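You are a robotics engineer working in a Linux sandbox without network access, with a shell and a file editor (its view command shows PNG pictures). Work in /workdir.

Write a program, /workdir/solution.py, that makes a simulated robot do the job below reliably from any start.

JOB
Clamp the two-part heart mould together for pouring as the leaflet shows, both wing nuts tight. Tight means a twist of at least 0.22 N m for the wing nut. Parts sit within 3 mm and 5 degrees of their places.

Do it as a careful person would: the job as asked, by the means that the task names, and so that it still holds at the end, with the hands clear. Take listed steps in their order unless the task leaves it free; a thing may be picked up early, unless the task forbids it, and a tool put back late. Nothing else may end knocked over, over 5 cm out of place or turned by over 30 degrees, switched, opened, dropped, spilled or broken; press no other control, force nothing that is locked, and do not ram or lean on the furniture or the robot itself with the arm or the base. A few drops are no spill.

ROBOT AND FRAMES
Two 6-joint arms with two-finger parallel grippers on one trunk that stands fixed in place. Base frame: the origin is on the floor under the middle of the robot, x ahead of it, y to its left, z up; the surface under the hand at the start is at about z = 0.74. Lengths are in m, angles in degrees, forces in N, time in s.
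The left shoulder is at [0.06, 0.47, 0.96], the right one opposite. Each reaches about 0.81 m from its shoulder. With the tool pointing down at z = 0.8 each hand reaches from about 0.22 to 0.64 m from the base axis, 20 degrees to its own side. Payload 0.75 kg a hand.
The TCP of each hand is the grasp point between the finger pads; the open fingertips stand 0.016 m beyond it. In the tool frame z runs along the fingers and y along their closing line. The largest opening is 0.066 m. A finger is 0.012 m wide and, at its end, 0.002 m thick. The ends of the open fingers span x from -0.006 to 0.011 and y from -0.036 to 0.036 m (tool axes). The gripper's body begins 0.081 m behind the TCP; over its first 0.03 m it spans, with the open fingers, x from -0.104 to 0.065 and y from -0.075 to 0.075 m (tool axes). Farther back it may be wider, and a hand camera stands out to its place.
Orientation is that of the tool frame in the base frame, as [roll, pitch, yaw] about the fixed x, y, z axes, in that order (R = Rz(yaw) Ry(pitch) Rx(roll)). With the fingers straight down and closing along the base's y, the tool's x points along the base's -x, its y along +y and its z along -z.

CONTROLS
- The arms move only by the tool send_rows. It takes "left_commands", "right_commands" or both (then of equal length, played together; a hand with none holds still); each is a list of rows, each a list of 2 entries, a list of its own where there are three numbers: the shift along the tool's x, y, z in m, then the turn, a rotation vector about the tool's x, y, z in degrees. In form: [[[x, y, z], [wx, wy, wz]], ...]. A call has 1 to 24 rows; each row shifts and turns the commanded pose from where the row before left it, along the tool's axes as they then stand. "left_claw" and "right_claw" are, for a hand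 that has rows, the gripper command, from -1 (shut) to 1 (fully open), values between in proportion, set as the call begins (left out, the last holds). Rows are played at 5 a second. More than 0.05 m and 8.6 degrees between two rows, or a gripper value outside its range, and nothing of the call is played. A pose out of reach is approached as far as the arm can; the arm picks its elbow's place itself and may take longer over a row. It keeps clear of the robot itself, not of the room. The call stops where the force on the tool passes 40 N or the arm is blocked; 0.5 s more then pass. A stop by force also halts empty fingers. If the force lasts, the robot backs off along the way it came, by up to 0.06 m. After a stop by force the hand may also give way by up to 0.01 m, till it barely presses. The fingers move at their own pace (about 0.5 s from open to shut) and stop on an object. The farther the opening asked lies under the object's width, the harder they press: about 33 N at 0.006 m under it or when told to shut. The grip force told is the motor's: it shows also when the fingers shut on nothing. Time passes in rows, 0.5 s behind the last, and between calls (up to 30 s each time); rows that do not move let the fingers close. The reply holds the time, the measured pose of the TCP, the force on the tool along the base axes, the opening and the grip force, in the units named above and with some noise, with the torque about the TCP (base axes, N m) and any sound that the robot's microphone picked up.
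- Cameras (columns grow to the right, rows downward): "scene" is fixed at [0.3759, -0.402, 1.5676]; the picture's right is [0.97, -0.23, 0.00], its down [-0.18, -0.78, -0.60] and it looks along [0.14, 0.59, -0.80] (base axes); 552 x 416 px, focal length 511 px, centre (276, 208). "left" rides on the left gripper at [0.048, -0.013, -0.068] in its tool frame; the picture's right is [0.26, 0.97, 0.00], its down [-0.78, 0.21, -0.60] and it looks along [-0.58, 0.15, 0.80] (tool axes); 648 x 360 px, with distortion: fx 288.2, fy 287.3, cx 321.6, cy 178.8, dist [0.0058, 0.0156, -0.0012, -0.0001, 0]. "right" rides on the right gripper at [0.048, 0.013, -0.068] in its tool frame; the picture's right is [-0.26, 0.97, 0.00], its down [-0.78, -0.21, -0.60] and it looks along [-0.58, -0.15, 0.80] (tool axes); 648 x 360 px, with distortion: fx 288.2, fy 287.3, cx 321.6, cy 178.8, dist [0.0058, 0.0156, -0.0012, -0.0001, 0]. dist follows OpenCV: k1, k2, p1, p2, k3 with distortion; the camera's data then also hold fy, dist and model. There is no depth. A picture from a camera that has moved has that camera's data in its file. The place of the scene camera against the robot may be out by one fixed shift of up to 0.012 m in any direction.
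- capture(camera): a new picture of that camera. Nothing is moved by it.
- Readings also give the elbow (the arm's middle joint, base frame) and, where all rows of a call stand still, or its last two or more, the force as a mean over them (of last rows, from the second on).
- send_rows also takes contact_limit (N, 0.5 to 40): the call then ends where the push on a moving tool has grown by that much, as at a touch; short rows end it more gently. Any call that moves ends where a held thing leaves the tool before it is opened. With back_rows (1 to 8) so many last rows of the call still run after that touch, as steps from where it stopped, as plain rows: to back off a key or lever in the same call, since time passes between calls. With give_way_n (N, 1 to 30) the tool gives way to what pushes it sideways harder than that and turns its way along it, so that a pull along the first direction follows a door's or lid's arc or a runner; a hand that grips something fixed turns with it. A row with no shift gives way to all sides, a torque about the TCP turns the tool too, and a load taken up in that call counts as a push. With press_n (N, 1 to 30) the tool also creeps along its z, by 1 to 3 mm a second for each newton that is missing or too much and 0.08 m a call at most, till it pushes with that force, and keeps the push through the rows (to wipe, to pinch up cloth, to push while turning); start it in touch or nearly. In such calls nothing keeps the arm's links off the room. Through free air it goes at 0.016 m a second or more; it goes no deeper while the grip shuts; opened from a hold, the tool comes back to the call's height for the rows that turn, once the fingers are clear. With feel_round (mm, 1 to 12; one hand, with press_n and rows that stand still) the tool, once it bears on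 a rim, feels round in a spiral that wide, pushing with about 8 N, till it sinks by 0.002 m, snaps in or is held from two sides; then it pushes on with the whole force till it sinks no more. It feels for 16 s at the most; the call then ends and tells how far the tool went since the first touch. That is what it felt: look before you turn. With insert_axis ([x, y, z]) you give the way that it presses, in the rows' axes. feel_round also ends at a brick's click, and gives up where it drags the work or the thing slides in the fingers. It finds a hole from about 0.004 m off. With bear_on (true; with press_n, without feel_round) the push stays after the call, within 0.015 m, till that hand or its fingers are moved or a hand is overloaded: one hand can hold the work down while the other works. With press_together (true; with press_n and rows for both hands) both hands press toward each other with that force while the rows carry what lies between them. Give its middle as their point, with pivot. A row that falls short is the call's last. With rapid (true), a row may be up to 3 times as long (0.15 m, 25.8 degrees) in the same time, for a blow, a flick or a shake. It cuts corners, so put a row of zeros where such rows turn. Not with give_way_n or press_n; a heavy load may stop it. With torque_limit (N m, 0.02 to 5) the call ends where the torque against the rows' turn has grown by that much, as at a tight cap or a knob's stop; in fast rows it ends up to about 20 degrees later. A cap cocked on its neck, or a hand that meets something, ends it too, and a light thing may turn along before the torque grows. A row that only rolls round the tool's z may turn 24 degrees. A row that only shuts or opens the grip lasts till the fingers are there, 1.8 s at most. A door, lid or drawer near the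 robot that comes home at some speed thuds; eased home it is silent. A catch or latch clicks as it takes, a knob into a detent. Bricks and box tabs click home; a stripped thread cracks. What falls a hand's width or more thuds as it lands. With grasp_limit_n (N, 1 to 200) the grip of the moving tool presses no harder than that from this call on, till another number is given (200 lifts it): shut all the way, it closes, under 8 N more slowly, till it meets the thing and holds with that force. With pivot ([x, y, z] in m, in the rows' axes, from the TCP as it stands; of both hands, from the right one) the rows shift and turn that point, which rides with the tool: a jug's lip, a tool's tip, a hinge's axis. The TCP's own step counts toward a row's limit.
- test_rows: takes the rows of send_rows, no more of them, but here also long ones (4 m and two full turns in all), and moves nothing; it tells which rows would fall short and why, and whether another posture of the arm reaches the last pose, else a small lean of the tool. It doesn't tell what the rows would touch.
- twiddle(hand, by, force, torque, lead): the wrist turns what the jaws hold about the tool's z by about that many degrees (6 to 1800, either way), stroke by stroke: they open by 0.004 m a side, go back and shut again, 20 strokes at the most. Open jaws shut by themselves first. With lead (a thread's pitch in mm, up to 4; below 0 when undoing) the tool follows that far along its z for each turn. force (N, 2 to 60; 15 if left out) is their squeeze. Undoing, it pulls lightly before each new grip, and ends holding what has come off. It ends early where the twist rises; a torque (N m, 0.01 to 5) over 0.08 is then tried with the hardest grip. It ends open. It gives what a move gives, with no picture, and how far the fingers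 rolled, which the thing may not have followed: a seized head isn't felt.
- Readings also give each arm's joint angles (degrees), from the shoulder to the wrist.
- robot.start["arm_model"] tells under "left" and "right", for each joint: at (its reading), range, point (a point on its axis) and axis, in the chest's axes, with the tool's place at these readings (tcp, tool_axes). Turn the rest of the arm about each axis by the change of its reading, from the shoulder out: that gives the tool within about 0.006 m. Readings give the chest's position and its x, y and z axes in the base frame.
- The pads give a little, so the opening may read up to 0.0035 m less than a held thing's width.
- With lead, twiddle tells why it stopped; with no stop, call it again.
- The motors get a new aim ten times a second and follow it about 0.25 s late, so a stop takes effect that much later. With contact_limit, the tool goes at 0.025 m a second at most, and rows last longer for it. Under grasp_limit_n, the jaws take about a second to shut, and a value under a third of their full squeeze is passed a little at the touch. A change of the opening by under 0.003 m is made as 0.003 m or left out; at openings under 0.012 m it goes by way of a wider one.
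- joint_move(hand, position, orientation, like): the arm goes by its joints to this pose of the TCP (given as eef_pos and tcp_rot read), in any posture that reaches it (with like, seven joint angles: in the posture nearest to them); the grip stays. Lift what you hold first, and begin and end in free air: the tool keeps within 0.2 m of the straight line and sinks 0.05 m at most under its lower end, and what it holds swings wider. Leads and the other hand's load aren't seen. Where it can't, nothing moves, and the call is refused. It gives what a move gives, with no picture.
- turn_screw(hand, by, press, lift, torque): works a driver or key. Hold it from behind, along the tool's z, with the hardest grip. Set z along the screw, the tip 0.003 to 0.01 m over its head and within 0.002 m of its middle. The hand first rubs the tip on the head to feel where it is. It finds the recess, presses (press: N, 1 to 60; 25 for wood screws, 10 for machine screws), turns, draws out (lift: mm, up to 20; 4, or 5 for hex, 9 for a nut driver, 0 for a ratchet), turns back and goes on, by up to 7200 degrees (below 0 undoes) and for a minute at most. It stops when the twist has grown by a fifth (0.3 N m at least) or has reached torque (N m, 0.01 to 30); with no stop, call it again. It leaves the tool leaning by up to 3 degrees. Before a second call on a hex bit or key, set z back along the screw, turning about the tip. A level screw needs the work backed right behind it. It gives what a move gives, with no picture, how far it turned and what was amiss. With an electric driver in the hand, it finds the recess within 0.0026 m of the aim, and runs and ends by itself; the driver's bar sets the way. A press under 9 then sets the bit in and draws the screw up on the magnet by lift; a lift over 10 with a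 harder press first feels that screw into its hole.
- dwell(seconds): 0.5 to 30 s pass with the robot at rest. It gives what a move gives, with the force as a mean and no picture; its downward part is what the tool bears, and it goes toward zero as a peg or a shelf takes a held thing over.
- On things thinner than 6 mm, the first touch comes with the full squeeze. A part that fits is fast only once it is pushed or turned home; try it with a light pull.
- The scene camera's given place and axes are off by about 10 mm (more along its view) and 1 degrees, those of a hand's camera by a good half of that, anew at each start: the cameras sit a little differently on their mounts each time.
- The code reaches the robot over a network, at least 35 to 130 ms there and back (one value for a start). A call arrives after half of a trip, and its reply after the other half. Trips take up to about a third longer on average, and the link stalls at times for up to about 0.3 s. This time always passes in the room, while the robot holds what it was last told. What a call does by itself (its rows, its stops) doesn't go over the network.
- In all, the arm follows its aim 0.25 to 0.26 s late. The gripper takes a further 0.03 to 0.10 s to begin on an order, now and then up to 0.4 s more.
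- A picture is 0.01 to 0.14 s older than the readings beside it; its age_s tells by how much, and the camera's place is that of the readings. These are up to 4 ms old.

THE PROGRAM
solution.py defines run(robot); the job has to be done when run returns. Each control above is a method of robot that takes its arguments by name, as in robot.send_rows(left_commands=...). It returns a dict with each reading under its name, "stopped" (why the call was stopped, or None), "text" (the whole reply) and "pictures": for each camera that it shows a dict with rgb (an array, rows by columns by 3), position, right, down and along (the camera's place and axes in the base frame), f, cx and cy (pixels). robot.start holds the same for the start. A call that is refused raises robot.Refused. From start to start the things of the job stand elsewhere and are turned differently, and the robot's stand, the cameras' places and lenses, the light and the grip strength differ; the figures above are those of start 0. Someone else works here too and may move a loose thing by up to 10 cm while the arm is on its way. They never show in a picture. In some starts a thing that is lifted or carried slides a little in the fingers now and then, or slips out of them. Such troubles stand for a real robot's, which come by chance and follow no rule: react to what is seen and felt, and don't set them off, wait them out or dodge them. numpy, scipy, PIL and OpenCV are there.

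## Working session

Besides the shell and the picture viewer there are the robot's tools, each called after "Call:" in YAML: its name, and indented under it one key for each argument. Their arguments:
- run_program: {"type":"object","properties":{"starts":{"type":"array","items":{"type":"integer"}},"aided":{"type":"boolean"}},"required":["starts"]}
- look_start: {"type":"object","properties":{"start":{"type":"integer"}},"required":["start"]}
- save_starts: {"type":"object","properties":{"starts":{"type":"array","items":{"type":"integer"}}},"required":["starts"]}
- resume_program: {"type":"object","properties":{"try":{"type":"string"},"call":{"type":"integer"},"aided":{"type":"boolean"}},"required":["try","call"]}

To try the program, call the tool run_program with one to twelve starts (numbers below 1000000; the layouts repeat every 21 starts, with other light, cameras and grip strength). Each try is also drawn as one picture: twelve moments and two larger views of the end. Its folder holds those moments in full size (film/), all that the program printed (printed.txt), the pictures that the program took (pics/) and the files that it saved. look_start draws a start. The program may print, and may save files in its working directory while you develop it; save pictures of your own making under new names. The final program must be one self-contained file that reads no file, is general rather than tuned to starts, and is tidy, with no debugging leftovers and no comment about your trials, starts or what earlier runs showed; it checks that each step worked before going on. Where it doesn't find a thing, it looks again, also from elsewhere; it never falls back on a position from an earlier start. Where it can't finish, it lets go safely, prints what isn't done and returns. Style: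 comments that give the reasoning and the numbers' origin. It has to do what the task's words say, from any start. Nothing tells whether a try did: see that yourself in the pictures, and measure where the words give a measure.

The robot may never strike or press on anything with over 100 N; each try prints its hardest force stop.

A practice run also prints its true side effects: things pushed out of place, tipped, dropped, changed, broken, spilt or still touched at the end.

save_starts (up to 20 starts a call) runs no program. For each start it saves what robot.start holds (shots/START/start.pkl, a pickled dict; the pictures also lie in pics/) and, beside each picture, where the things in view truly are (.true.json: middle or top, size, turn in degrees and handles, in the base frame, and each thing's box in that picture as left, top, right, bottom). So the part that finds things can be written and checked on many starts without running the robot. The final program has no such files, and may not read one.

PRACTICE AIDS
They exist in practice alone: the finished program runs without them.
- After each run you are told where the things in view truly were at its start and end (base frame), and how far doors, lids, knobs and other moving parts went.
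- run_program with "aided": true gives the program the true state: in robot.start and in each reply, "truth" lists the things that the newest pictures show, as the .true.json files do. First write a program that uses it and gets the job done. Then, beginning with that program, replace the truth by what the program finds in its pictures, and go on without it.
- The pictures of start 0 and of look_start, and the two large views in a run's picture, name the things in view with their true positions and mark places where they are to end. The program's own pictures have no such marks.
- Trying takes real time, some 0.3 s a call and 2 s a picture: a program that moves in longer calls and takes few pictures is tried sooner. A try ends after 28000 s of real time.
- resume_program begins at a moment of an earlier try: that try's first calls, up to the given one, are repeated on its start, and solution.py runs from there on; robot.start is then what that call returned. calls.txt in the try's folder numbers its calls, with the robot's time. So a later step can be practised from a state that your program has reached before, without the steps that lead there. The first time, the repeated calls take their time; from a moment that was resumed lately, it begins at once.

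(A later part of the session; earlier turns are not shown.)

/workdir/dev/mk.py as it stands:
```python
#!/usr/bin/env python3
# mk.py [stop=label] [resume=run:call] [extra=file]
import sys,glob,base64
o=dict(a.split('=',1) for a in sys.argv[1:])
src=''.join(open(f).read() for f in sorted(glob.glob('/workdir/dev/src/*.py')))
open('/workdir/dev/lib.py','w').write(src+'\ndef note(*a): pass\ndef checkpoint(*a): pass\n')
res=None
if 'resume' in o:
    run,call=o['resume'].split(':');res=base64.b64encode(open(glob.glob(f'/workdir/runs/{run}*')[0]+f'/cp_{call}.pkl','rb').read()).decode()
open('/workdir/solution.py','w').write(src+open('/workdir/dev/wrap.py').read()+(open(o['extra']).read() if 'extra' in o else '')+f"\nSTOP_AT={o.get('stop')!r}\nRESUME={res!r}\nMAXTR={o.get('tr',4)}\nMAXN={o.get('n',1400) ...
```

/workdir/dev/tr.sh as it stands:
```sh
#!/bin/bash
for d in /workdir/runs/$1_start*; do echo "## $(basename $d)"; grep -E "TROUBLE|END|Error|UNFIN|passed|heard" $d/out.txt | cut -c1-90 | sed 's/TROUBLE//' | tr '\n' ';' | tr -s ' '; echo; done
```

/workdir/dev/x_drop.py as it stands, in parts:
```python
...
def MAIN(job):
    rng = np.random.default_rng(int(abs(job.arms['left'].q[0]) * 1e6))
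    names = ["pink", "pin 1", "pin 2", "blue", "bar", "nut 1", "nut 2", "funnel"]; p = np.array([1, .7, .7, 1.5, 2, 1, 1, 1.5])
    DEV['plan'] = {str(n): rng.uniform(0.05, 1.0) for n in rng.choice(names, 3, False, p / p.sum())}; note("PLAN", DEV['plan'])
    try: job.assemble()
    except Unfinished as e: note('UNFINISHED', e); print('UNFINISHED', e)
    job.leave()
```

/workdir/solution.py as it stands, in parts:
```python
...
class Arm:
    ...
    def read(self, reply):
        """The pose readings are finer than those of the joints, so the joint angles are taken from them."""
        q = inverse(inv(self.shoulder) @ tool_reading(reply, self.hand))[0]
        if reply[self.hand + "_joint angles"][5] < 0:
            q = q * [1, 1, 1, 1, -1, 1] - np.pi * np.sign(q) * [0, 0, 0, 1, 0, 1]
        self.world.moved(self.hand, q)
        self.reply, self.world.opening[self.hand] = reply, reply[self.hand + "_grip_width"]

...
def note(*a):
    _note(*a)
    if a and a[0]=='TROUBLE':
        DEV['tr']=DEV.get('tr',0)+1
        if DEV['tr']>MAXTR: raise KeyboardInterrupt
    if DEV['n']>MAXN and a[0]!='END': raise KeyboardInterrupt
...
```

```bash
cd /workdir/dev/src; cat e_plan.py; grep -h "PLAN" /workdir/runs/049_start2{42,44,49,52}/out.txt
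```

```text
# ---------------------------------------------------------------- room for the hand

WIDEST = 0.066


def finger_points(opening):
    """Points all over both fingers, in the tool's frame."""
    points = []
    for z in (16.5, 11, 5, -2, -10, -19, -29, -40, -52, -65):
        back, front = np.interp(z, [-60, -39.5, 16.5], [-28, -22, -1.8]), np.interp(z, [-50, -24.5, 16.5], [22, 16.3, 8.2])
        outer = np.interp(z, [-70, -24.5, 16.5], [42, 19.7, 2])
        points.append(grid(np.linspace(back, front, 3), np.linspace(0, outer, 2 if z > -15 else 3), [z]))
    return np.vstack([finger(np.vstack(points), side, opening) for side in (-1, 1)]) * MM


# The gripper's rail, the box on one side of it, the camera on the other, and the wrist.
BODY = np.vstack([grid([-28, 0, 28], np.linspace(-75, 75, 8), [-78]),
                  grid([-104, -84, -64, -44], [-24, 0, 24], [-81]), grid([-104], [-24, 0, 24], [-105, -130]),
                  grid([40, 64], [-28, -10, 10, 28], [-56]), grid([66], [-28, 0, 28], [-80, -105]),
                  grid([-45, 0, 45], [-45, 0, 45], [-140, -200])]) * MM


class Relief:
    """Height map of all that stands on the table, but for one thing and what the hands hold."""

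    def __init__(self, world, without=None):
        heights = world.clutter.copy()
        for name in world.things():
            if name != without and world.parent[name] not in HANDS:
                for V, _ in shape_of(name).pieces:
                    points, mask = apply(world.where(name), V), np.zeros(MAP_SIZE, np.float32)
                    cells = np.round((points[:, :2] - MAP_CORNER) / CELL).astype(np.int32)[:, ::-1]
                    cv2.fillConvexPoly(mask, cv2.convexHull(cells), points[:, 2].max() - TABLE)
                    heights = np.maximum(heights, mask)
        # Widened, so that nothing slips between the points that stand for the hand.
        self.near, self.wide = (TABLE + cv2.dilate(heights, cv2.getStructuringElement(cv2.MORPH_ELLIPSE, (k, k))) for k in (5, 15))

    @staticmethod
    def above(heights, poses, points):
        """How far the lowest of the points stays over the map, for each pose."""
        points = apply(poses, points)
        i, j = (np.clip(((points[..., k] - MAP_CORNER[k]) / CELL + 0.5).astype(int), 0, MAP_SIZE[k] - 1) for k in (0, 1))
        return (points[..., 2] - heights[i, j]).min(-1)

    def gap(self, tools, opening):
        """Room under a hand at work: the fingers may come close, the body keeps 8 mm more."""
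        return np.minimum(self.above(self.near, tools, finger_points(opening)), self.above(self.wide, tools, BODY) - 0.008)

    def gap_in_passing(self, tools, opening, load):
        return self.above(self.wide, tools, np.vstack([finger_points(opening), BODY, load]))


def bulk(kind):
    """Points on the box round a part, no more than 15 mm apart."""
    low, high = SHAPES[kind].corners.min(0), SHAPES[kind].corners.max(0)
    return grid(*[np.linspace(a, b, int((b - a) / 0.015) + 2) for a, b in zip(low, high)])


def strain(world, hand, tools):
    """Cost of the arm's posture; infinite where it is out of reach or near a joint's end.

    Close to full stretch the tool's height wanders by millimetres, and with the wrist nearly
    straight its first and last joints swing wildly.
    """
    q, reach = world.joints_for(hand, tools)
    _, shoulder, elbow, roll, bend, spin = np.moveaxis(deg(q), -1, 0)
    possible = ((reach < 0.597) & (shoulder < 66) & (elbow < 155) & (np.abs(roll) < 105)
                & (bend > 14) & (bend < 121) & (np.abs(spin) < 167))
    excess = [(reach - 0.54) / 0.025, np.abs(roll) / 70, (35 - bend) / 15, (bend - 105) / 15, (np.abs(spin) - 150) / 15]
    shunned = sum(8 * np.exp(-(np.abs(q - other).max(-1) / rad(15)) ** 2) for h, other in world.shunned if h == hand)
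    return np.where(possible, sum(np.maximum(x, 0) ** 2 for x in excess) + shunned, np.inf)


def lean(tools):
    return deg(np.arccos(np.clip(-tools[..., 2, 2], -1, 1)))


def effort(world, relief, hand, tools, opening):
    """Cost of working at these tool poses, with the ways in and out: straight up, and back along the fingers."""
    cost = strain(world, hand, tools) + (lean(tools) / 28) ** 2
    for away in (lambda T: raised(T, 0.04), lambda T: T @ shift(z=-0.05)):
        ok = np.isfinite(cost)
        cost[ok] += 0.2 * strain(world, hand, away(tools[ok]))
    for back in (0, 0.015, 0.03):
        for part in np.array_split(np.flatnonzero(np.isfinite(cost)), len(cost) // 5000 + 1):
            cost[part] += np.where(relief.gap(tools[part] @ shift(z=-back), opening) < -0.2 * MM, np.inf, 0)
    return cost


# ---------------------------------------------------------------- grasps

def grasp(point, angle, depth, flip):
    """Tool pose in a part's frame, closing along its y, with `point` `depth` mm behind the fingertips.

    The tool leans `angle` degrees from the part's z, and `flip` chooses the camera's side.
    """
    return shift(*np.array(point) * MM) @ turn(1, np.pi + rad(angle)) @ turn(2, np.pi * flip) @ shift(-PADS[0], 0, (depth - 16.5) * MM)


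def flat_grasps(lowest, offsets=(0,)):
    """Across a slab's width, the lower corner of the fingertips `lowest` mm over its underside."""
    return [(grasp((x, 0, lowest + 5 * abs(np.sin(rad(a)))), a, 0, 0), abs(x) / 25)
            for x in offsets for a in range(-50, 51, 5)]


def askew(point, swivel, cant, angle):
    """A grasp that is turned by `swivel` about the vertical and tipped by `cant` toward one finger.

    The lower corner of the higher fingertip is level with `point`.
    """
    drop = 5 * abs(np.sin(rad(angle))) - 30 * abs(np.sin(rad(cant)))
    return shift(*np.array(point) * MM) @ shift(z=drop * MM) @ turn(2, rad(swivel)) @ turn(0, rad(cant)) @ grasp((0, 0, 0), angle, 0, 0)


def rough_flat_grasps(offsets, heights, swivels):
    """A slab turns flush with the pads about the finger that is nearer its end, so a swivel moves the hold outward."""
    return [(askew((x * (1 - abs(swivel) / 280), 0, z), swivel, cant, angle),
             (swivel / 14) ** 2 + (cant / 8) ** 2 + (x / offsets[-1]) ** 2 + (z - heights[0]) / 8)
            for x, z, swivel, cant, angle in grid(np.r_[offsets, -np.array(offsets[1:])], heights, np.r_[swivels, -np.array(swivels[1:])],
                                                  [0, -6, 6, -12, 12], [0, -15, 15, -30, 30, -36, 36, -40, 40, -44, 44, -48, 48])]


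class Grip:
    """How a kind of part is taken: the opening before, the width read when it is held, and the grasps with their costs.

    Rough grasps are off centre or askew. They reach farther, but only serve to fetch a part nearer.
    """

    def __init__(self, opening, width, symmetries, grasps, rough=()):
        self.opening, self.width, self.symmetries = opening, width, np.array(symmetries)
        self.grasps, self.costs = (np.array(column) for column in zip(*grasps))
        self.rough, self.rough_costs = (np.array(column) for column in zip(*(rough or grasps)))


EITHER_WAY, SPINS = [np.eye(4), HALF_TURN], turn(2, rad(np.arange(0, 360, 10)))
GRIPS = {
    # The fingertips stay over the fence, over the pink half and over the blue half, which is wider than the bar.
    "pink": Grip(WIDEST, (0.051, 0.057), EITHER_WAY, flat_grasps(7), rough_flat_grasps([0, 15, 30], [4, 9, 14], [0, 7, 14, 20])),
    "blue": Grip(WIDEST, (0.051, 0.057), EITHER_WAY, flat_grasps(6), rough_flat_grasps([0, 15, 30], [4, 8.5, 13], [0, 7, 14, 20])),
    "bar": Grip(0.058, (0.040, 0.045), EITHER_WAY, flat_grasps(1.8, (0, -20, 20, -40, 40)),
                rough_flat_grasps([0, 30, 55, 76], [-1, 1.8, 3.5], [0, 10, 20, 28])),
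    # A standing pin is taken near its top. A lying one leaves room only for the very tips.
    "pin": Grip(0.024, (0.003, 0.0065), [*SPINS, *(SPINS @ shift(z=34 * MM) @ turn(0, np.pi))],
                [(grasp((0, 0, 28.5), a, 5.5, f), 0) for a in range(0, 56, 5) for f in (0, 1)]
                + [(grasp((-2.4, 0, 25), a, -5 * np.cos(rad(a)) / np.sin(rad(a)), f), 2) for a in (50, 55, 60, 90) for f in (0, 1)]),
    # A nut is taken by its wing tips, from any side: that lets it be stood up. Rough grasps of a lying
    # nut may span from one tip to the hub's foot. End on is the last resort, as a finger can wedge between the wings.
    "nut": Grip(0.054, (0.0345, 0.040), EITHER_WAY,
                [(turn(2, np.pi / 2) @ grasp((0, 0, 15), a, d, f), c) for a in range(0, 181, 5) for f in (0, 1) for d, c in [(5.5, 0), (4, 1)]],
                [(turn(0, -np.pi / 2) @ askew((-side * x, -z, -6.9), 90 + side * swivel, 0, angle), cost)
                 for side in (-1, 1) for angle in range(-45, 46, 5)
                 for swivel, x, z, cost in [(12, 0, 14, 0.5), (24, 0, 13, 2), (43, 4.3, 10.3, 1), (78, 0, 8, 12), (90, 0, 8, 12)]]
                + [(turn(2, np.pi / 2) @ grasp((0, 0, 13), a, 2.5, f), 1) for a in range(65, 171, 5) for f in (0, 1)]),
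    # The funnel is taken across its rim. The very edge gives more reach, and a lying funnel can be taken from the spout's side.
    "funnel": Grip(WIDEST, (0.044, 0.050), SPINS,
                   [(grasp((0, 0, z), a, d, f), c) for a in range(0, 66, 5) for f in (0, 1) for z, d, c in [(45, 8, 0), (47, 4, 5)]],
                   [(grasp((0, 0, z), a, 1, f), 0) for a in range(0, 126, 5) for f in (0, 1) for z in (42, 47)])}

# How a part may be set down on the way: (tilt when let go, tilt it comes to rest in, cost of the detour).
# A nut let go up to some 45 degrees off upright falls onto its foot, which spares the hand that much lean.
DETOURS = dict(pink=[(0, 0, 3)], blue=[(0, 0, 3)], bar=[(0, 0, 4)], pin=[(0, 0, 7), (90, 90, 6)],
               nut=[(0, 0, 3), (18, 0, 3.3), (33, 0, 4.5), (90, 90, 4), (117, 117, 6)], funnel=[(0, 0, 6), (65, 65, 8)])


# Where fingertips can drag a slab (mm from its middle): in a heart, in a hole, or on the bar where its rest bears it.
HOOKS = dict(pink=[-PIN_HOLE, PIN_HOLE], blue=[-PIN_HOLE, 0, PIN_HOLE], bar=[-45, 45])


def dragged(pose, lever, pull, gyration):
    """Where a sliding slab ends up when a point at `lever` from its middle is pulled along."""
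    for _ in range(8):
        aside = np.array([-lever[1], lever[0]])
        step = np.linalg.solve(np.eye(2) + np.outer(aside, aside) / gyration**2, pull / 8)
        spin = aside @ step / gyration**2
        pose, lever = nudged(pose, np.r_[step, 0, 0, 0, spin]), turn(2, spin)[:2, :2] @ lever
    return pose


class Route:
    """The cheapest way to get a thing to a goal pose, with either hand and as many new grips as it takes."""

    def __init__(self, world, name, goal):
        self.world, self.name, self.kind, self.grip = world, name, kind_of(name), GRIPS[kind_of(name)]
        self.lead_to(goal)
        self.tries, self.width, self.taken = 0, None, None  # the last two: opening, and (tool, part) as the fingers shut
        self.rough, self.opening, self.pull, grasps = False, self.grip.opening, None, self.grip.grasps
        taking = self.costs(self.pose())[0] + np.tile(self.grip.costs, 2)
        total = direct = taking + self.at_goal()
        if total.min() > 4.5:  # below that no detour can be cheaper
            total = taking + self.with_detours()
        self.cost, self.hand, self.grasp = total.min(), HANDS[total.argmin() // len(grasps)], grasps[total.argmin() % len(grasps)]
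        if self.cost > 14:
            self.plan_rough()
        self.direct = self.cost >= direct.min()

    def plan_rough(self):
        """Fetch the thing by a rough grasp, if that is cheaper and lets it be set down somewhere better."""
        grasps, least = self.grip.rough, 5 + min([onward.min() for *_, onward in self.stops], default=np.inf)
        fetching = self.costs(self.pose(), grasps=grasps, opening=WIDEST)[0] + np.tile(self.grip.rough_costs, 2)
        for k in np.argsort(fetching)[:8]:
            hand, held = HANDS[k // len(grasps)], grasps[k % len(grasps)]
            if fetching[k] + least < self.cost:
                cost = fetching[k] + max(least, min([costs.min() for costs, *_ in self.set_downs(hand, held, WIDEST)], default=np.inf))
                if cost < self.cost:
                    self.cost, self.hand, self.grasp, self.rough, self.opening = cost, hand, held, True, WIDEST

    def pulls(self, hand):
        """Points to set shut fingertips on, each with the moves from there: (pull, where that leaves the thing)."""
        T, shape = self.pose(), shape_of(self.name)
        homeward = 0 if T[0, 3] < PLATFORM + 0.1 else np.arctan2(*(self.world.pose[hand + " shoulder"] - T)[1::-1, 3])
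        for x in HOOKS.get(self.kind, ()):  # a slab is pressed on, and drawn toward the shoulder or away from the platform
            pulls = [length * turn(2, angle)[:3, 0] for angle, length in grid(homeward + rad([0, -30, 30]), [0.028, 0.04])]
            yield (T @ [x * MM, 0, shape.corners[:, 2].max(), 1])[:3], [
                (pull, dragged(T, T[:2, 0] * x * MM, pull[:2], 0.55 * shape.radius)) for pull in pulls]
        corners, middle = apply(T, shape.corners), apply(T, shape.middle[None])[0]
        for way in turn(2, rad(np.arange(0, 360, 30)))[:, :3, 0] if self.kind not in HOOKS else ():  # a small part is pushed along
            point = middle + way * (((corners - middle) @ way).min() - 0.011)
            yield np.r_[point[:2], corners[:, 2].min()], [((length + 0.018) * way, shift(*length * way) @ T) for length in (0.025, 0.04)]

    def plan_drag(self):
        """Shut fingertips reach farther than a grasp, and into narrower places. They move a thing to where it can be taken."""
        world, whole, drags = self.world, Relief(self.world), []
        T, box, heights = self.pose(), bulk(self.kind), self.relief.wide if self.kind in HOOKS else self.relief.near
        dip = apply(T, box)[:, 2].min() - apply(T, shape_of(self.name).corners)[:, 2].min()  # of a tilted part's box, under the part
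        box = box[apply(T, box)[:, 0] > PLATFORM + 0.02]  # the rest may slide along under the platform
        tips = np.array([turn(2, rad(yaw)) @ grasp((0, 0, 5 * np.sin(rad(a))), a, 0, flip)
                         for yaw, a, flip in grid(np.arange(0, 360, 10), np.arange(0, 51, 5), [0, 1])])
        for hand in HANDS:
            for point, moves in self.pulls(hand):
                tools = shift(*point) @ tips
                pressing = effort(world, whole, hand, raised(tools, MM), 0)
                for pull, end in moves if np.isfinite(pressing.min()) else ():
                    costs = pressing + sum(0.15 * effort(world, self.relief, hand, raised(shift(*pull / k) @ tools, MM), 0) for k in (1, 2))
                    if np.isfinite(costs.min()) and len(box) and self.relief.above(heights, end, box) > dip - 1.5 * MM:
                        taking = self.costs(end, grasps=self.grip.rough, opening=WIDEST)[0] + np.tile(self.grip.rough_costs, 2)
                        # Where one pull doesn't bring it within reach, another will follow.
                        further = 25 + 50 * np.linalg.norm((end - world.pose[hand + " shoulder"])[:2, 3])
                        drags.append((costs.min() + min(taking.min(), further) + 40 * np.linalg.norm(pull),
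                                      hand, inv(T) @ tools[costs.argmin()], pull, end))
        if drags:
            self.cost, self.hand, self.grasp, self.pull, self.end = min(drags, key=lambda drag: drag[0])
            self.direct, self.opening = False, 0

    def pose(self):
        """The pose that grasps refer to. A lying nut that has rolled onto one wing is taken as if it lay level."""
        T = self.world.where(self.name)
        if self.kind == "nut" and abs(T[2, 2]) < 0.8:
            return T @ turn(2, -np.arctan(T[2, 0] / T[2, 1]))
        return T

    def lead_to(self, goal):
        self.goals = goal @ (SPINS[:18] if self.kind == "nut" else np.eye(4)[None])  # a nut fits at any turn
        self.relief, self.stops = Relief(self.world, self.name), []

    def at_goal(self):
        return self.costs(np.eye(4), self.goals).min(0) + np.tile(self.awkward(self.grip.grasps), 2)

    def awkward(self, grasps):
        """Lean counts twice where the part has to fit. And a pin that leans toward the camera hides its own tip."""
        return (lean(grasps) / 25) ** 2 + 14 * (self.kind == "pin") * (grasps[..., 2, 0] > 0.16)

    def costs(self, pose, spots=np.eye(4)[None], grasps=None, hands=HANDS, opening=None):
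        """Cost of each hand and grasp (columns) at the thing in a pose, carried over to each spot (rows)."""
        grasps, opening = self.grip.grasps if grasps is None else grasps, opening or self.grip.opening
        tools = pose @ self.grip.symmetries[:, None] @ grasps
        turns, which = np.nonzero(lean(tools) < 58)
        lowest = apply(spots[0] @ tools[turns, which], np.vstack([finger_points(opening), BODY]))[..., 2].min(-1)
        turns, which = turns[lowest > TABLE - 0.2 * MM], which[lowest > TABLE - 0.2 * MM]
        tools = (spots[:, None] @ tools[turns, which]).reshape(-1, 4, 4)
        out = np.full((len(hands), len(grasps), len(spots)), np.inf)
        for h, hand in enumerate(hands):
            np.minimum.at(out[h], which, effort(self.world, self.relief, hand, tools, opening).reshape(len(spots), -1).T)
        return out.reshape(-1, len(spots)).T

    def with_detours(self):
        """Cost to the goal from each hand and grasp, by value iteration over the free spots of the table."""
        tables = []
        for dropped, rested, cost in DETOURS[self.kind]:
            yaws = [0] if rested == 0 and self.kind in ROUND else np.arange(0, 360 if dropped else 180, 20)
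            step = 0.03 if self.kind == "bar" else 0.045  # there are few places for the long bar
            x, y, yaw = grid(np.arange(0.24, 0.58, step), np.arange(-0.405, 0.41, step), rad(yaws)).T
            spots, put, get = on_table(x, y, yaw), resting(self.kind, dropped), resting(self.kind, rested)
            points = apply(get, bulk(self.kind))
            spots = spots[self.relief.above(self.relief.wide, spots, points * [1.05, 1.15, 0]) > -MM]
            if len(spots):
                taking = self.costs(get, spots)
                # A small part may tumble as it is let go, so it gets more room where there is some.
                around = np.vstack([ring(r, 0) for r in (45, 60, 75)]) * MM
                cost += 1.2 * (self.kind not in HOOKS) * (self.relief.above(self.relief.wide, spots, around) < -MM)
                cost += (np.maximum(PLATFORM + 0.17 - spots[:, 0, 3], 0) / 0.05) ** 2  # a part is hard to get back from under it
                tables.append((spots, put, get, taking if dropped == rested else self.costs(put, spots), taking, cost))
        ahead = direct = self.at_goal()
        for _ in range(4):
            self.stops = [(spots, put, get, cost + (taking + np.tile(self.grip.costs, 2) + ahead).min(1))
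                          for spots, put, get, _, taking, cost in tables]
            ahead = np.min([direct] + [(table[3] + stop[3][:, None]).min(0) for table, stop in zip(tables, self.stops)], 0)
        return ahead

    def best_turn(self, poses, grasp):
        """Of all poses that look like these, the one that suits the hand best with this grasp, and its cost."""
        poses = (poses[..., None, :, :] @ self.grip.symmetries).reshape(-1, 4, 4)
        costs = effort(self.world, self.relief, self.hand, poses @ grasp, self.opening)
        return poses[costs.argmin()], costs.min()

    def set_downs(self, hand, held, opening):
        """Each way to set the thing down from a grasp. For all spots: the cost, its pose when let go, and its pose at rest."""
        for spots, put, get, onward in self.stops:
            # Where the fingertips stand out under the part, it is let go that much over the table.
            over = MM - min(0, apply(put @ self.grip.symmetries @ held, finger_points(opening))[..., 2].min(1).max())
            if over < 0.014:
                costs = self.costs(raised(put, over), spots, held[None], [hand], opening)[:, 0] + onward + (over / 0.004) ** 2
                yield costs, spots @ raised(put, over), spots @ get

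    def destination(self, aside):
        """Where to take the thing as it now sits in the hand: (pose, pose it will come to rest in, or None at the goal)."""
        held, here = inv(self.world.pose[self.name]), self.world.where(self.name)[:2, 3]
        pose, cost = self.best_turn(raised(self.goals, 0.002), held)  # a grip that is this much too deep does no harm
        cost += np.inf if self.rough or aside else self.awkward(held)
        if not self.stops and cost > 12:
            self.with_detours()
        options = [(cost, raised(pose, -0.002), None)]
        for sag in (0, -8, 8, -16, 16) if self.kind in HOOKS else (0,):  # a slab that sags swings back in the fingers as it lands
            swung = held @ shift(*PADS) @ turn(1, rad(sag)) @ shift(*-PADS)
            for costs, puts, rests in self.set_downs(self.hand, swung, self.opening):
                k = (costs + np.linalg.norm(puts[:, :2, 3] - here, axis=1)).argmin()
                pose = self.best_turn(puts[k], swung)[0]
                options.append((costs[k] + abs(sag), raised(pose, -MM) @ swung @ inv(held), rests[k] @ inv(puts[k]) @ pose))
        cost, pose, rest = min(options, key=lambda option: option[0])
        # With no free spot in reach, the hand goes back to where it took the thing.
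        return (pose, rest) if np.isfinite(cost) else (self.taken[0] @ inv(held), self.taken[1])
   0 PLAN {'funnel': 0.7641020715191482, 'pink': 0.5798428436978492, 'bar': 0.8376599847504731}
   0 PLAN {'blue': 0.5325538582906567, 'bar': 0.1514460299562599, 'pin 2': 0.9892178583405377}
   0 PLAN {'funnel': 0.8090472547074333, 'bar': 0.6098238614494195, 'nut 1': 0.5030691567911889}
   0 PLAN {'funnel': 0.7990978105584752, 'blue': 0.5417932273846277, 'nut 2': 0.07082361688212281}
```

```bash
cd /workdir/dev; cp -r src src_050; python - <<'E'
s=open('x_drop.py').read()
s=s.replace("""; note("PLAN", DEV['plan'])""","""
    first = next(iter(DEV['plan'].items()))
    if round(first[1], 4) not in (0.7641, 0.5326, 0.8090, 0.7991): DEV['plan'] = dict([first])
    note("PLAN", DEV['plan'])""")
open('x_drop1.py','w').write(s)
E
./mk.py extra=x_drop1.py tr=16 n=1300; python -c "import ast;ast.parse(open('/workdir/solution.py').read())"
```

```text
(no output)
```

Call:
run_program:
  starts: [242,244,249,252,254,256,259,260,262,267,269,272]
  aided: true

```text
start 242: the program ran to its end; ended at 1106 s after 887 calls; force stops 0; side effects: none; picture: runs/050_start242/film.png
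truly, at the start (base frame, m): clamp base middle [0.355, -0.049, 0.774], turned -2.0 degrees; pink mould half middle [0.386, 0.21, 0.75], turned -65.0 degrees; core pin middle [0.555, -0.234, 0.765], turned -108.0 degrees; core pin middle [0.542, -0.272, 0.765], turned -108.0 degrees; blue mould half middle [0.582, 0.161, 0.749], turned -79.0 degrees; clamp bar middle [0.64, -0.088, 0.756], turned -60.0 degrees; pouring funnel middle [0.519, -0.097, 0.765], turned 137.0 degrees; wing nut middle [0.451, -0.277, 0.748], turned -62.0 degrees; wing nut middle [0.68, -0.271, 0.748], turned 127.0 degrees; parts block middle [0.541, -0.277, 0.75], turned -108.0 degrees
truly, at the end (base frame, m): clamp base middle [0.355, -0.048, 0.774], turned -2.0 degrees; pink mould half middle [0.355, -0.048, 0.762], turned -2.0 degrees; core pin middle [0.324, -0.047, 0.772], turned -92.0 degrees; core pin middle [0.386, -0.049, 0.772], turned 88.0 degrees; blue mould half middle [0.355, -0.047, 0.781], turned -1.0 degrees; clamp bar middle [0.355, -0.048, 0.794], turned 178.0 degrees; wing nut middle [0.432, -0.051, 0.808], turned 44.0 degrees; cottage roof slab middle [0.514, 0.463, 0.754], turned -90.0 degrees; cottage roof slab middle [0.514, 0.383, 0.754], turned 90.0 degrees; cottage ridge beam middle [0.514, 0.311, 0.746], turned -90.0 degrees; parts block middle [0.541, -0.277, 0.75], turned -108.0 degrees

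start 244: the program ran to its end; ended at 1090 s after 871 calls; force stops 0; side effects: none; picture: runs/050_start244/film.png
truly, at the start (base frame, m): clamp base middle [0.514, 0.022, 0.774], turned -102.0 degrees; pink mould half middle [0.45, 0.191, 0.75], turned 10.0 degrees; core pin middle [0.529, -0.233, 0.765], turned -87.0 degrees; core pin middle [0.531, -0.273, 0.765], turned -87.0 degrees; blue mould half middle [0.596, 0.22, 0.749], turned 99.0 degrees; clamp bar middle [0.647, -0.066, 0.756], turned -75.0 degrees; pouring funnel middle [0.365, -0.132, 0.765], turned 170.0 degrees; wing nut middle [0.599, -0.305, 0.748], turned -99.0 degrees; wing nut middle [0.451, -0.209, 0.748], turned 173.0 degrees; parts block middle [0.531, -0.278, 0.75], turned -87.0 degrees; cottage ridge beam middle [0.514, 0.36, 0.746], turned -90.0 degrees; clamp bar rest middle [0.647, -0.066, 0.746], turned -75.0 degrees; cottage roof slab middle [0.514, 0.433, 0.754], turned 90.0 degrees
truly, at the end (base frame, m): clamp base middle [0.514, 0.021, 0.774], turned -103.0 degrees; pink mould half middle [0.515, 0.021, 0.762], turned -103.0 degrees; blue mould half middle [0.516, 0.022, 0.781], turned -103.0 degrees; clamp bar middle [0.515, 0.022, 0.794], turned -103.0 degrees; pouring funnel middle [0.516, 0.022, 0.805], turned 49.0 degrees; wing nut middle [0.532, 0.097, 0.808], turned 125.0 degrees; wing nut middle [0.497, -0.055, 0.808], turned 107.0 degrees; cottage roof slab middle [0.514, 0.433, 0.754], turned 90.0 degrees; cottage ridge beam middle [0.514, 0.36, 0.746], turned -90.0 degrees; cottage roof slab middle [0.514, 0.512, 0.754], turned -90.0 degrees; parts block middle [0.53, -0.277, 0.75], turned -86.0 degrees; cottage base middle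 [0.519, 0.647, 0.752], turned -90.0 degrees

start 249: the program ran to its end; ended at 1181 s after 991 calls; force stops 0; side effects: none; picture: runs/050_start249/film.png
truly, at the start (base frame, m): clamp base middle [0.371, 0.219, 0.774], turned -163.0 degrees; pink mould half middle [0.416, 0.407, 0.75], turned -137.0 degrees; core pin middle [0.592, -0.046, 0.765], turned -82.0 degrees; core pin middle [0.597, -0.085, 0.765], turned -82.0 degrees; blue mould half middle [0.658, 0.381, 0.749], turned 11.0 degrees; clamp bar middle [0.541, 0.187, 0.756], turned -86.0 degrees; pouring funnel middle [0.462, -0.154, 0.765], turned 116.0 degrees; wing nut middle [0.367, -0.062, 0.748], turned -170.0 degrees; wing nut middle [0.478, 0.112, 0.748], turned 98.0 degrees; clamp bar rest middle [0.541, 0.187, 0.746], turned -86.0 degrees; cottage ridge beam middle [0.514, 0.51, 0.746], turned -90.0 degrees; parts block middle [0.598, -0.09, 0.75], turned -82.0 degrees; cottage roof slab middle [0.514, 0.583, 0.754], turned 90.0 degrees; cottage roof heart middle [0.649, 0.522, 0.764], turned -90.0 degrees; cottage roof slab middle [0.514, 0.662, 0.754], turned -90.0 degrees
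truly, at the end (base frame, m): clamp base middle [0.371, 0.22, 0.774], turned -163.0 degrees; pink mould half middle [0.372, 0.219, 0.762], turned -164.0 degrees; blue mould half middle [0.372, 0.219, 0.781], turned 16.0 degrees; clamp bar middle [0.371, 0.219, 0.794], turned -163.0 degrees; pouring funnel middle [0.372, 0.219, 0.805], turned 121.0 degrees; wing nut middle [0.296, 0.198, 0.808], turned -23.0 degrees; wing nut middle [0.446, 0.242, 0.808], turned 31.0 degrees; cottage ridge beam middle [0.514, 0.51, 0.746], turned -90.0 degrees; cottage roof slab middle [0.514, 0.583, 0.754], turned 90.0 degrees; cottage roof slab middle [0.514, 0.662, 0.754], turned -90.0 degrees; clamp bar rest middle [0.538, 0.187, 0.746], turned -86.0 degrees

start 252: the program ran to its end; ended at 1442 s after 1208 calls; force stops 0; side effects: none; picture: runs/050_start252/film.png
truly, at the start (base frame, m): clamp base middle [0.487, 0.135, 0.774], turned -87.0 degrees; pink mould half middle [0.378, 0.087, 0.75], turned 82.0 degrees; core pin middle [0.553, -0.101, 0.765], turned -107.0 degrees; core pin middle [0.541, -0.139, 0.765], turned -107.0 degrees; blue mould half middle [0.559, 0.323, 0.749], turned 8.0 degrees; clamp bar middle [0.589, 0.068, 0.756], turned -93.0 degrees; pouring funnel middle [0.425, -0.075, 0.765], turned 125.0 degrees; wing nut middle [0.352, -0.028, 0.748], turned -154.0 degrees; wing nut middle [0.645, -0.176, 0.748], turned 172.0 degrees; parts block middle [0.54, -0.144, 0.75], turned -107.0 degrees; clamp bar rest middle [0.589, 0.068, 0.746], turned -93.0 degrees
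truly, at the end (base frame, m): clamp base middle [0.485, 0.135, 0.774], turned -88.0 degrees; pink mould half middle [0.486, 0.134, 0.762], turned 92.0 degrees; blue mould half middle [0.486, 0.136, 0.781], turned 91.0 degrees; clamp bar middle [0.485, 0.136, 0.794], turned -89.0 degrees; pouring funnel middle [0.486, 0.135, 0.805], turned 163.0 degrees; wing nut middle [0.488, 0.057, 0.808], turned -7.0 degrees; wing nut middle [0.483, 0.213, 0.808], turned -45.0 degrees; cottage ridge beam middle [0.514, 0.51, 0.746], turned -90.0 degrees; cottage roof slab middle [0.514, 0.583, 0.754], turned 90.0 degrees

start 254: the program ran to its end; ended at 1579 s after 1187 calls; force stops 0; side effects: none; picture: runs/050_start254/film.png
truly, at the start (base frame, m): clamp base middle [0.436, -0.011, 0.774], turned 83.0 degrees; pink mould half middle [0.456, 0.248, 0.75], turned 79.0 degrees; core pin middle [0.579, -0.12, 0.765], turned -91.0 degrees; core pin middle [0.578, -0.16, 0.765], turned -91.0 degrees; blue mould half middle [0.608, 0.273, 0.749], turned 77.0 degrees; clamp bar middle [0.577, 0.028, 0.756], turned -116.0 degrees; pouring funnel middle [0.441, -0.223, 0.765], turned 131.0 degrees; wing nut middle [0.503, -0.336, 0.748], turned 156.0 degrees; wing nut middle [0.284, -0.036, 0.748], turned -170.0 degrees; clamp bar rest middle [0.577, 0.028, 0.746], turned -116.0 degrees; cottage ridge beam middle [0.514, 0.41, 0.746], turned -90.0 degrees; parts block middle [0.578, -0.165, 0.75], turned -91.0 degrees; cottage roof slab middle [0.514, 0.483, 0.754], turned 90.0 degrees
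truly, at the end (base frame, m): clamp base middle [0.436, -0.011, 0.774], turned 83.0 degrees; pouring funnel middle [0.441, -0.223, 0.765], turned 131.0 degrees; wing nut middle [0.192, 0.409, 0.75], turned -166.0 degrees; cottage ridge beam middle [0.514, 0.41, 0.746], turned -90.0 degrees; cottage roof slab middle [0.514, 0.483, 0.754], turned 90.0 degrees; cottage roof slab middle [0.514, 0.562, 0.754], turned -90.0 degrees
UNFINISHED can't find nut 2

start 256: the program ran to its end; ended at 901 s after 768 calls; force stops 0; side effects: none; picture: runs/050_start256/film.png
truly, at the start (base frame, m): clamp base middle [0.362, -0.111, 0.774], turned 174.0 degrees; pink mould half middle [0.449, 0.196, 0.75], turned -87.0 degrees; core pin middle [0.508, -0.221, 0.765], turned -77.0 degrees; blue mould half middle [0.576, 0.112, 0.749], turned 131.0 degrees; clamp bar middle [0.622, -0.165, 0.756], turned -81.0 degrees; pouring funnel middle [0.389, -0.241, 0.765], turned -139.0 degrees; wing nut middle [0.43, 0.02, 0.748], turned 6.0 degrees; wing nut middle [0.513, -0.383, 0.748], turned -99.0 degrees; parts block middle [0.518, -0.265, 0.75], turned -77.0 degrees; clamp bar rest middle [0.622, -0.165, 0.746], turned -81.0 degrees; cottage ridge beam middle [0.514, 0.31, 0.746], turned -90.0 degrees
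truly, at the end (base frame, m): clamp base middle [0.361, -0.111, 0.774], turned 173.0 degrees; pink mould half middle [0.361, -0.11, 0.762], turned -7.0 degrees; core pin middle [0.331, -0.106, 0.772], turned 13.0 degrees; blue mould half middle [0.361, -0.11, 0.781], turned 173.0 degrees; clamp bar middle [0.361, -0.111, 0.794], turned 173.0 degrees; pouring funnel middle [0.361, -0.11, 0.805], turned -128.0 degrees; wing nut middle [0.438, -0.12, 0.808], turned 103.0 degrees; wing nut middle [0.284, -0.101, 0.808], turned -65.0 degrees; cottage roof slab middle [0.514, 0.462, 0.754], turned -90.0 degrees; cottage roof slab middle [0.514, 0.383, 0.754], turned 90.0 degrees; parts block middle [0.518, -0.265, 0.75], turned -77.0 degrees; cottage ridge beam middle [0.514, 0.31, 0.746], turned -90.0 degrees; cottage base middle [0.519, 0.597, 0.752], turned -90.0 degrees

start 259: the program ran to its end; ended at 993 s after 806 calls; force stops 0; side effects: none; picture: runs/050_start259/film.png
truly, at the start (base frame, m): clamp base middle [0.418, -0.045, 0.774], turned -172.0 degrees; pink mould half middle [0.37, 0.135, 0.75], turned -149.0 degrees; core pin middle [0.579, -0.237, 0.765], turned -90.0 degrees; core pin middle [0.579, -0.277, 0.765], turned -90.0 degrees; blue mould half middle [0.595, 0.164, 0.749], turned 116.0 degrees; clamp bar middle [0.623, -0.095, 0.756], turned -124.0 degrees; pouring funnel middle [0.43, -0.352, 0.765], turned 59.0 degrees; wing nut middle [0.657, -0.341, 0.748], turned 27.0 degrees; wing nut middle [0.443, -0.162, 0.748], turned -89.0 degrees; parts block middle [0.579, -0.282, 0.75], turned -90.0 degrees; cottage ridge beam middle [0.514, 0.31, 0.746], turned -90.0 degrees; clamp bar rest middle [0.623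, -0.095, 0.746], turned -124.0 degrees; cottage roof slab middle [0.514, 0.383, 0.754], turned 90.0 degrees; cottage roof heart middle [0.649, 0.322, 0.764], turned -90.0 degrees
truly, at the end (base frame, m): clamp base middle [0.418, -0.045, 0.774], turned -173.0 degrees; pink mould half middle [0.418, -0.046, 0.762], turned 8.0 degrees; core pin middle [0.388, -0.049, 0.772], turned -53.0 degrees; blue mould half middle [0.419, -0.044, 0.781], turned 7.0 degrees; clamp bar middle [0.419, -0.045, 0.794], turned -173.0 degrees; pouring funnel middle [0.419, -0.045, 0.805], turned -31.0 degrees; wing nut middle [0.496, -0.035, 0.808], turned -7.0 degrees; wing nut middle [0.341, -0.055, 0.809], turned -120.0 degrees; cottage roof slab middle [0.514, 0.462, 0.754], turned -90.0 degrees; cottage roof slab middle [0.514, 0.383, 0.754], turned 90.0 degrees; cottage ridge beam middle [0.514, 0.31, 0.746], turned -90.0 degrees; cottage base middle [0.519, 0.597, 0.752], turned -90.0 degrees; parts block middle [0.58, -0.282, 0.75], turned -90.0 degrees

start 260: the program ran to its end; ended at 876 s after 735 calls; force stops 0; side effects: none; picture: runs/050_start260/film.png
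truly, at the start (base frame, m): clamp base middle [0.426, -0.04, 0.774], turned 153.0 degrees; pink mould half middle [0.415, 0.114, 0.75], turned 166.0 degrees; core pin middle [0.579, -0.137, 0.765], turned -90.0 degrees; core pin middle [0.579, -0.177, 0.765], turned -90.0 degrees; blue mould half middle [0.578, 0.226, 0.749], turned 20.0 degrees; clamp bar middle [0.601, 0.068, 0.756], turned -94.0 degrees; pouring funnel middle [0.329, -0.248, 0.765], turned 82.0 degrees; wing nut middle [0.507, -0.243, 0.748], turned 73.0 degrees; wing nut middle [0.656, -0.195, 0.748], turned -44.0 degrees; clamp bar rest middle [0.601, 0.068, 0.746], turned -94.0 degrees; parts block middle [0.579, -0.182, 0.75], turned -90.0 degrees; cottage ridge beam middle [0.514, 0.41, 0.746], turned -90.0 degrees
truly, at the end (base frame, m): clamp base middle [0.426, -0.04, 0.774], turned 154.0 degrees; pink mould half middle [0.427, -0.04, 0.762], turned 154.0 degrees; blue mould half middle [0.427, -0.04, 0.781], turned -26.0 degrees; clamp bar middle [0.426, -0.039, 0.794], turned -26.0 degrees; pouring funnel middle [0.427, -0.04, 0.805], turned -27.0 degrees; wing nut middle [0.497, -0.073, 0.808], turned 164.0 degrees; cottage ridge beam middle [0.514, 0.41, 0.746], turned -90.0 degrees; cottage roof slab middle [0.514, 0.483, 0.754], turned 90.0 degrees; cottage roof slab middle [0.514, 0.562, 0.754], turned -90.0 degrees

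start 262: the program ran to its end; ended at 1226 s after 1023 calls; force stops 0; side effects: none; picture: runs/050_start262/film.png
truly, at the start (base frame, m): clamp base middle [0.335, 0.02, 0.774], turned 94.0 degrees; pink mould half middle [0.392, 0.24, 0.75], turned 77.0 degrees; blue mould half middle [0.561, 0.213, 0.749], turned -141.0 degrees; clamp bar middle [0.541, 0.026, 0.756], turned -116.0 degrees; pouring funnel middle [0.665, -0.174, 0.765], turned -120.0 degrees; wing nut middle [0.463, -0.233, 0.748], turned 49.0 degrees; wing nut middle [0.376, -0.15, 0.748], turned 73.0 degrees; clamp bar rest middle [0.541, 0.026, 0.746], turned -116.0 degrees; cottage ridge beam middle [0.514, 0.41, 0.746], turned -90.0 degrees
truly, at the end (base frame, m): clamp base middle [0.335, 0.02, 0.774], turned 94.0 degrees; pink mould half middle [0.335, 0.021, 0.762], turned 94.0 degrees; blue mould half middle [0.336, 0.022, 0.781], turned 94.0 degrees; clamp bar middle [0.336, 0.021, 0.794], turned -86.0 degrees; pouring funnel middle [0.336, 0.021, 0.805], turned -110.0 degrees; wing nut middle [0.33, 0.098, 0.808], turned -8.0 degrees; wing nut middle [0.34, -0.057, 0.808], turned 113.0 degrees; cottage ridge beam middle [0.514, 0.41, 0.746], turned -90.0 degrees; cottage roof slab middle [0.514, 0.483, 0.754], turned 90.0 degrees; cottage roof slab middle [0.514, 0.562, 0.754], turned -90.0 degrees

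start 267: the program ran to its end; ended at 1058 s after 870 calls; force stops 0; side effects: none; picture: runs/050_start267/film.png
truly, at the start (base frame, m): clamp base middle [0.363, -0.055, 0.774], turned -49.0 degrees; pink mould half middle [0.449, 0.139, 0.75], turned 90.0 degrees; core pin middle [0.635, -0.258, 0.765], turned -88.0 degrees; blue mould half middle [0.579, 0.089, 0.749], turned -156.0 degrees; clamp bar middle [0.604, -0.076, 0.756], turned -87.0 degrees; pouring funnel middle [0.345, -0.281, 0.765], turned -82.0 degrees; wing nut middle [0.501, -0.177, 0.748], turned -9.0 degrees; wing nut middle [0.599, -0.395, 0.748], turned 91.0 degrees; clamp bar rest middle [0.604, -0.076, 0.746], turned -87.0 degrees; cottage ridge beam middle [0.514, 0.31, 0.746], turned -90.0 degrees; parts block middle [0.635, -0.263, 0.75], turned -88.0 degrees
truly, at the end (base frame, m): clamp base middle [0.363, -0.055, 0.774], turned -49.0 degrees; pink mould half middle [0.363, -0.055, 0.762], turned 131.0 degrees; core pin middle [0.383, -0.078, 0.772], turned -76.0 degrees; core pin middle [0.343, -0.032, 0.772], turned -49.0 degrees; blue mould half middle [0.364, -0.055, 0.781], turned 131.0 degrees; clamp bar middle [0.363, -0.055, 0.794], turned 131.0 degrees; pouring funnel middle [0.364, -0.055, 0.805], turned -64.0 degrees; wing nut middle [0.414, -0.114, 0.808], turned 12.0 degrees; wing nut middle [0.312, 0.004, 0.808], turned 34.0 degrees

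start 269: the program did not end by itself; ended at 1210 s after 1068 calls; force stops 0; side effects: none; picture: runs/050_start269/film.png
truly, at the start (base frame, m): clamp base middle [0.444, -0.038, 0.774], turned 107.0 degrees; pink mould half middle [0.428, 0.147, 0.75], turned 28.0 degrees; core pin middle [0.689, -0.201, 0.765], turned -86.0 degrees; core pin middle [0.691, -0.241, 0.765], turned -86.0 degrees; blue mould half middle [0.68, 0.208, 0.749], turned 59.0 degrees; clamp bar middle [0.652, -0.054, 0.756], turned -74.0 degrees; pouring funnel middle [0.489, -0.223, 0.765], turned -154.0 degrees; wing nut middle [0.415, -0.376, 0.748], turned 61.0 degrees; wing nut middle [0.41, -0.271, 0.748], turned 93.0 degrees; clamp bar rest middle [0.652, -0.054, 0.746], turned -74.0 degrees; cottage ridge beam middle [0.564, 0.36, 0.746], turned -90.0 degrees
truly, at the end (base frame, m): clamp base middle [0.444, -0.038, 0.774], turned 107.0 degrees; pink mould half middle [0.445, -0.038, 0.762], turned 107.0 degrees; blue mould half middle [0.444, -0.037, 0.781], turned 107.0 degrees; clamp bar middle [0.675, -0.018, 0.756], turned -108.0 degrees; pouring funnel middle [0.489, -0.223, 0.765], turned -154.0 degrees; wing nut middle [0.415, -0.376, 0.748], turned 61.0 degrees; wing nut middle [0.41, -0.271, 0.748], turned 93.0 degrees; clamp bar rest middle [0.653, -0.046, 0.746], turned -79.0 degrees; parts block middle [0.692, -0.245, 0.75], turned -86.0 degrees; heart mould leaflet middle [0.857, -0.14, 0.873], turned -84.0 degrees; cottage roof slab middle [0.564, 0.433, 0.754], turned 90.0 degrees; cottage ridge beam middle [0.564, 0.36, 0.746], turned -90.0 degrees; cottage roof slab middle [0.564, 0.512, 0.754], turned -90.0 degrees

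start 272: the program ran to its end; ended at 1007 s after 789 calls; force stops 0; side effects: none; picture: runs/050_start272/film.png
truly, at the start (base frame, m): clamp base middle [0.418, 0.067, 0.774], turned 60.0 degrees; pink mould half middle [0.418, 0.302, 0.75], turned -68.0 degrees; core pin middle [0.551, -0.105, 0.765], turned -97.0 degrees; core pin middle [0.547, -0.145, 0.765], turned -97.0 degrees; blue mould half middle [0.579, 0.308, 0.749], turned 138.0 degrees; clamp bar middle [0.595, 0.101, 0.756], turned -108.0 degrees; pouring funnel middle [0.744, -0.299, 0.765], turned -36.0 degrees; wing nut middle [0.547, -0.263, 0.748], turned -151.0 degrees; wing nut middle [0.41, -0.088, 0.748], turned -124.0 degrees; parts block middle [0.546, -0.15, 0.75], turned -97.0 degrees; clamp bar rest middle [0.595, 0.101, 0.746], turned -108.0 degrees; cottage ridge beam middle [0.514, 0.41, 0.746], turned -90.0 degrees; cottage roof slab middle [0.514, 0.483, 0.754], turned 90.0 degrees; cottage roof heart middle [0.649, 0.422, 0.764], turned -90.0 degrees
truly, at the end (base frame, m): clamp base middle [0.417, 0.067, 0.774], turned 60.0 degrees; pink mould half middle [0.418, 0.067, 0.762], turned 60.0 degrees; blue mould half middle [0.419, 0.069, 0.781], turned 60.0 degrees; clamp bar middle [0.418, 0.068, 0.794], turned -120.0 degrees; pouring funnel middle [0.418, 0.069, 0.805], turned -146.0 degrees; wing nut middle [0.456, 0.135, 0.808], turned 174.0 degrees; wing nut middle [0.378, 0.0, 0.808], turned 140.0 degrees; cottage ridge beam middle [0.514, 0.41, 0.746], turned -90.0 degrees; cottage roof slab middle [0.514, 0.483, 0.754], turned 90.0 degrees; cottage roof slab middle [0.514, 0.562, 0.754], turned -90.0 degrees
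```

```bash
cd /workdir/dev; ./tr.sh 050 | cut -c1-170 | head -150
```

```text
## 050_start242
 42 pink slipped out; 194 blue does not show; 316 bar slipped out; 813 funnel slipped out; 882 END t=1106.0 real=2081;
## 050_start244
 145 pin 2 slipped out; 158 pin 2 has moved; 237 blue slipped out; 370 bar slipped out; 864 END t=1089.8 real=2019;
## 050_start249
 227 blue does not show; 333 bar slipped out; 419 nut 1 slipped out; 828 funnel slipped out; 923 funnel has shifted in the fingers; 991 END t=1181.1 real=2422;
## 050_start252
 185 pink does not go in; 415 blue slipped out; 748 nut 2 slipped out; 818 nut 2 slipped out; 853 funnel slipped out;1207 END t=1442.3 real=2647;
## 050_start254
 93 pin 1 slipped out; 545 nut 2 does not show; 555 nut 2 is out of reach; 796 joint_move was refused: it found no way there; nothing moved; 838 nut 2 is out of reach; 87
## 050_start256
 297 TEXT ['heard: thud']; 299 bar slipped out; 768 END t=900.9 real=1785;
## 050_start259
 179 pin 2 does not go in; 315 bar slipped out; 804 END t=992.6 real=1996;
## 050_start260
 82 pin 1 slipped out; 99 pin 1 has moved; 735 END t=875.8 real=1783;
## 050_start262
 29 pink does not show; 35 pink is not where it was; 106 pin 1 slipped out; 129 pin 1 has moved; 396 blue does not go in;1023 END t=1225.8 real=2445;
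## 050_start267
 131 pin 2 slipped out; 238 blue slipped out; 572 nut 2 slipped out; 869 END t=1058.2 real=2002;
## 050_start269
 43 pink slipped out; 387 missed bar; 400 bar is out of reach; 410 bar is out of reach; 510 bar is out of reach; 521 bar is out of reach; 621 bar is out of reach; 632 bar
## 050_start272
 651 funnel slipped out; 787 END t=1007.4 real=2020;
```

```bash
cd /workdir/runs; grep -E "route|TROUBLE|destination|DROP|PLAN|STEP|CHECK|width|SHOVE|UNFIN" 050_start254/out.txt | awk '$1>=480' | cut -c1-150 | head -50; echo; grep -E "route|TROUBLE|destination|DROP|PLAN|STEP|CHECK|width|drag|UNFIN" 050_start269/out.txt | awk '$1>=300 && $1<=560' | cut -c1-150 | head -60; cat ../dev/f.sh; cat ../dev/t44.py
```

```text
 510 route nut 2 right 8.4 False [ 0.  8. 23.] 60.0
 521 width 0.0374
 525 destination [0.33 0.09 0.74] False
 540 route nut 2 left 0.2 False [ 0.  4. 26.] 5.0
 545 TROUBLE nut 2 does not show
 555 route nut 2 left inf False [ 0.  3. 26.] 0.0
 555 TROUBLE nut 2 is out of reach
 564 route nut 2 left 46.6 False [  1. -19.  18.] 10.0
 590 route nut 2 left 44.5 False [ 11. -19.  18.] 15.0
 617 route nut 2 left 42.5 False [ 16. -19.  18.] 15.0
 644 route nut 2 left 41.2 False [  0. -19.  18.] 14.0
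 671 route nut 2 left 39.3 False [ -0. -19.  18.] 14.0
 698 route nut 2 left 38.2 False [ -0. -19.  18.] 14.0
 725 route nut 2 left 37.1 False [  0. -19.  18.] 14.0
 752 route nut 2 left 36.3 False [ -1. -19.  18.] 14.0
 779 route nut 2 left 35.7 False [ -2. -19.  18.] 14.0
 796 TROUBLE joint_move was refused: it found no way there; nothing moved
 812 route nut 2 left 36.5 False [-34.  12.  14.] 40.0
 838 route nut 2 left inf False [ 0.  3. 26.] 0.0
 838 TROUBLE nut 2 is out of reach
 875 route nut 2 left inf False [ 0.  3. 26.] 0.0
 875 TROUBLE nut 2 is out of reach
1010 route nut 2 left inf False [ 0.  3. 26.] 0.0
1010 TROUBLE nut 2 is out of reach
1025 route nut 2 left inf False [ 0.  3. 26.] 0.0
1025 TROUBLE nut 2 is out of reach
1178 UNFINISHED can't find nut 2

 301 width 0.0536
 305 destination [ 0.45 -0.04  0.77] True
 347 route bar right 12.8 False [-47.   8.  26.] 40.0
 360   drag [ 3.35 -1.36  0.55] [15.4, 9.3, -4.3]
 361   drag [ 3.99 -1.27  0.74] [15.3, 9.9, -4.6]
 362   drag [ 3.09 -1.15  0.92] [14.6, 9.1, -4.2]
 363   drag [ 3.98 -0.72  0.81] [14.2, 7.5, -5.3]
 364   drag [ 0.79  0.44 -2.89] [12.6, 9.1, -6.1]
 372 route bar right 29.4 True [-75.   7.  15.] 45.0
 383 width 0.0
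 387 TROUBLE missed bar
 400 route bar left inf False [-11.   0.  19.] 50.0
 400 TROUBLE bar is out of reach
 410 route bar left inf False [-11.   0.  19.] 50.0
 410 TROUBLE bar is out of reach
 510 route bar left inf False [-11.   0.  19.] 50.0
 510 TROUBLE bar is out of reach
 521 route bar left inf False [-11.   0.  19.] 50.0
 521 TROUBLE bar is out of reach
#!/bin/bash
awk -v a=$2 -v b=$3 '$1>=a&&$1<=b' /workdir/runs/$1/out.txt | grep -v -E "travel|  align" | cut -c1-${4:-170}
# replay pictures: t44.py run n0 n1 name [plan]
from t19 import *
NAME = {'clamp base': 'base', 'pink mould half': 'pink', 'blue mould half': 'blue', 'clamp bar': 'bar', 'pouring funnel': 'funnel', 'wing nut': 'nut', 'core pin': 'pin'}
CEN = dict(base=34.5, pink=10, blue=9, bar=4, block=10, funnel=25, nut=10.5, pin=17)
run,n0,n1,name=sys.argv[1],int(sys.argv[2]),int(sys.argv[3]),sys.argv[4]
SS=[s for s in pickle.load(open(f'/workdir/runs/{run}/sees.pkl','rb')) if n0<=s[0]<=n1]
W=None
for s in SS:
    t0=time.time()
    if W is None: W=world_at(run,s[0])
    else:
        B=pickle.loads(s[2])
        for h in HANDS: W.moved(h,B['q'][h])
        W.opening,W.watched=B['opening'],B['watched']
        W.see(s[1],{**s[3],'rgb':cv2.imdecode(s[3]['rgb'],1)})
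    out=''
    if W.knows(name):
        T=W.where(name);k=kind_of(name);c=apply(T,np.array([[0,0,CEN[k]*MM]]))[0];C=[t for t in s[4] if NAME.get(t['name'])==k]
        out=f'{c.round(3)} tilt {deg(np.arccos(min(T[2,2],1))):.0f}'
        if C: t=min(C,key=lambda t:np.linalg.norm(c-t['centre'])); out+=f" err {((c-t['centre'])*1e3).round(1)} true tilt {t['tilt']}"
    S=W.picture.sightings.get(name)
    print(s[0],out,S and (round(S.support,2),S.count),[m for m in THINGS if not W.knows(m)],round(time.time()-t0,1))
if len(sys.argv)>5:
    job=Job.__new__(Job);job.world=W;R=job.plan(name);print('route',R.name,R.hand,R.cost,R.rough,R.pull,lean(R.grasp))
```

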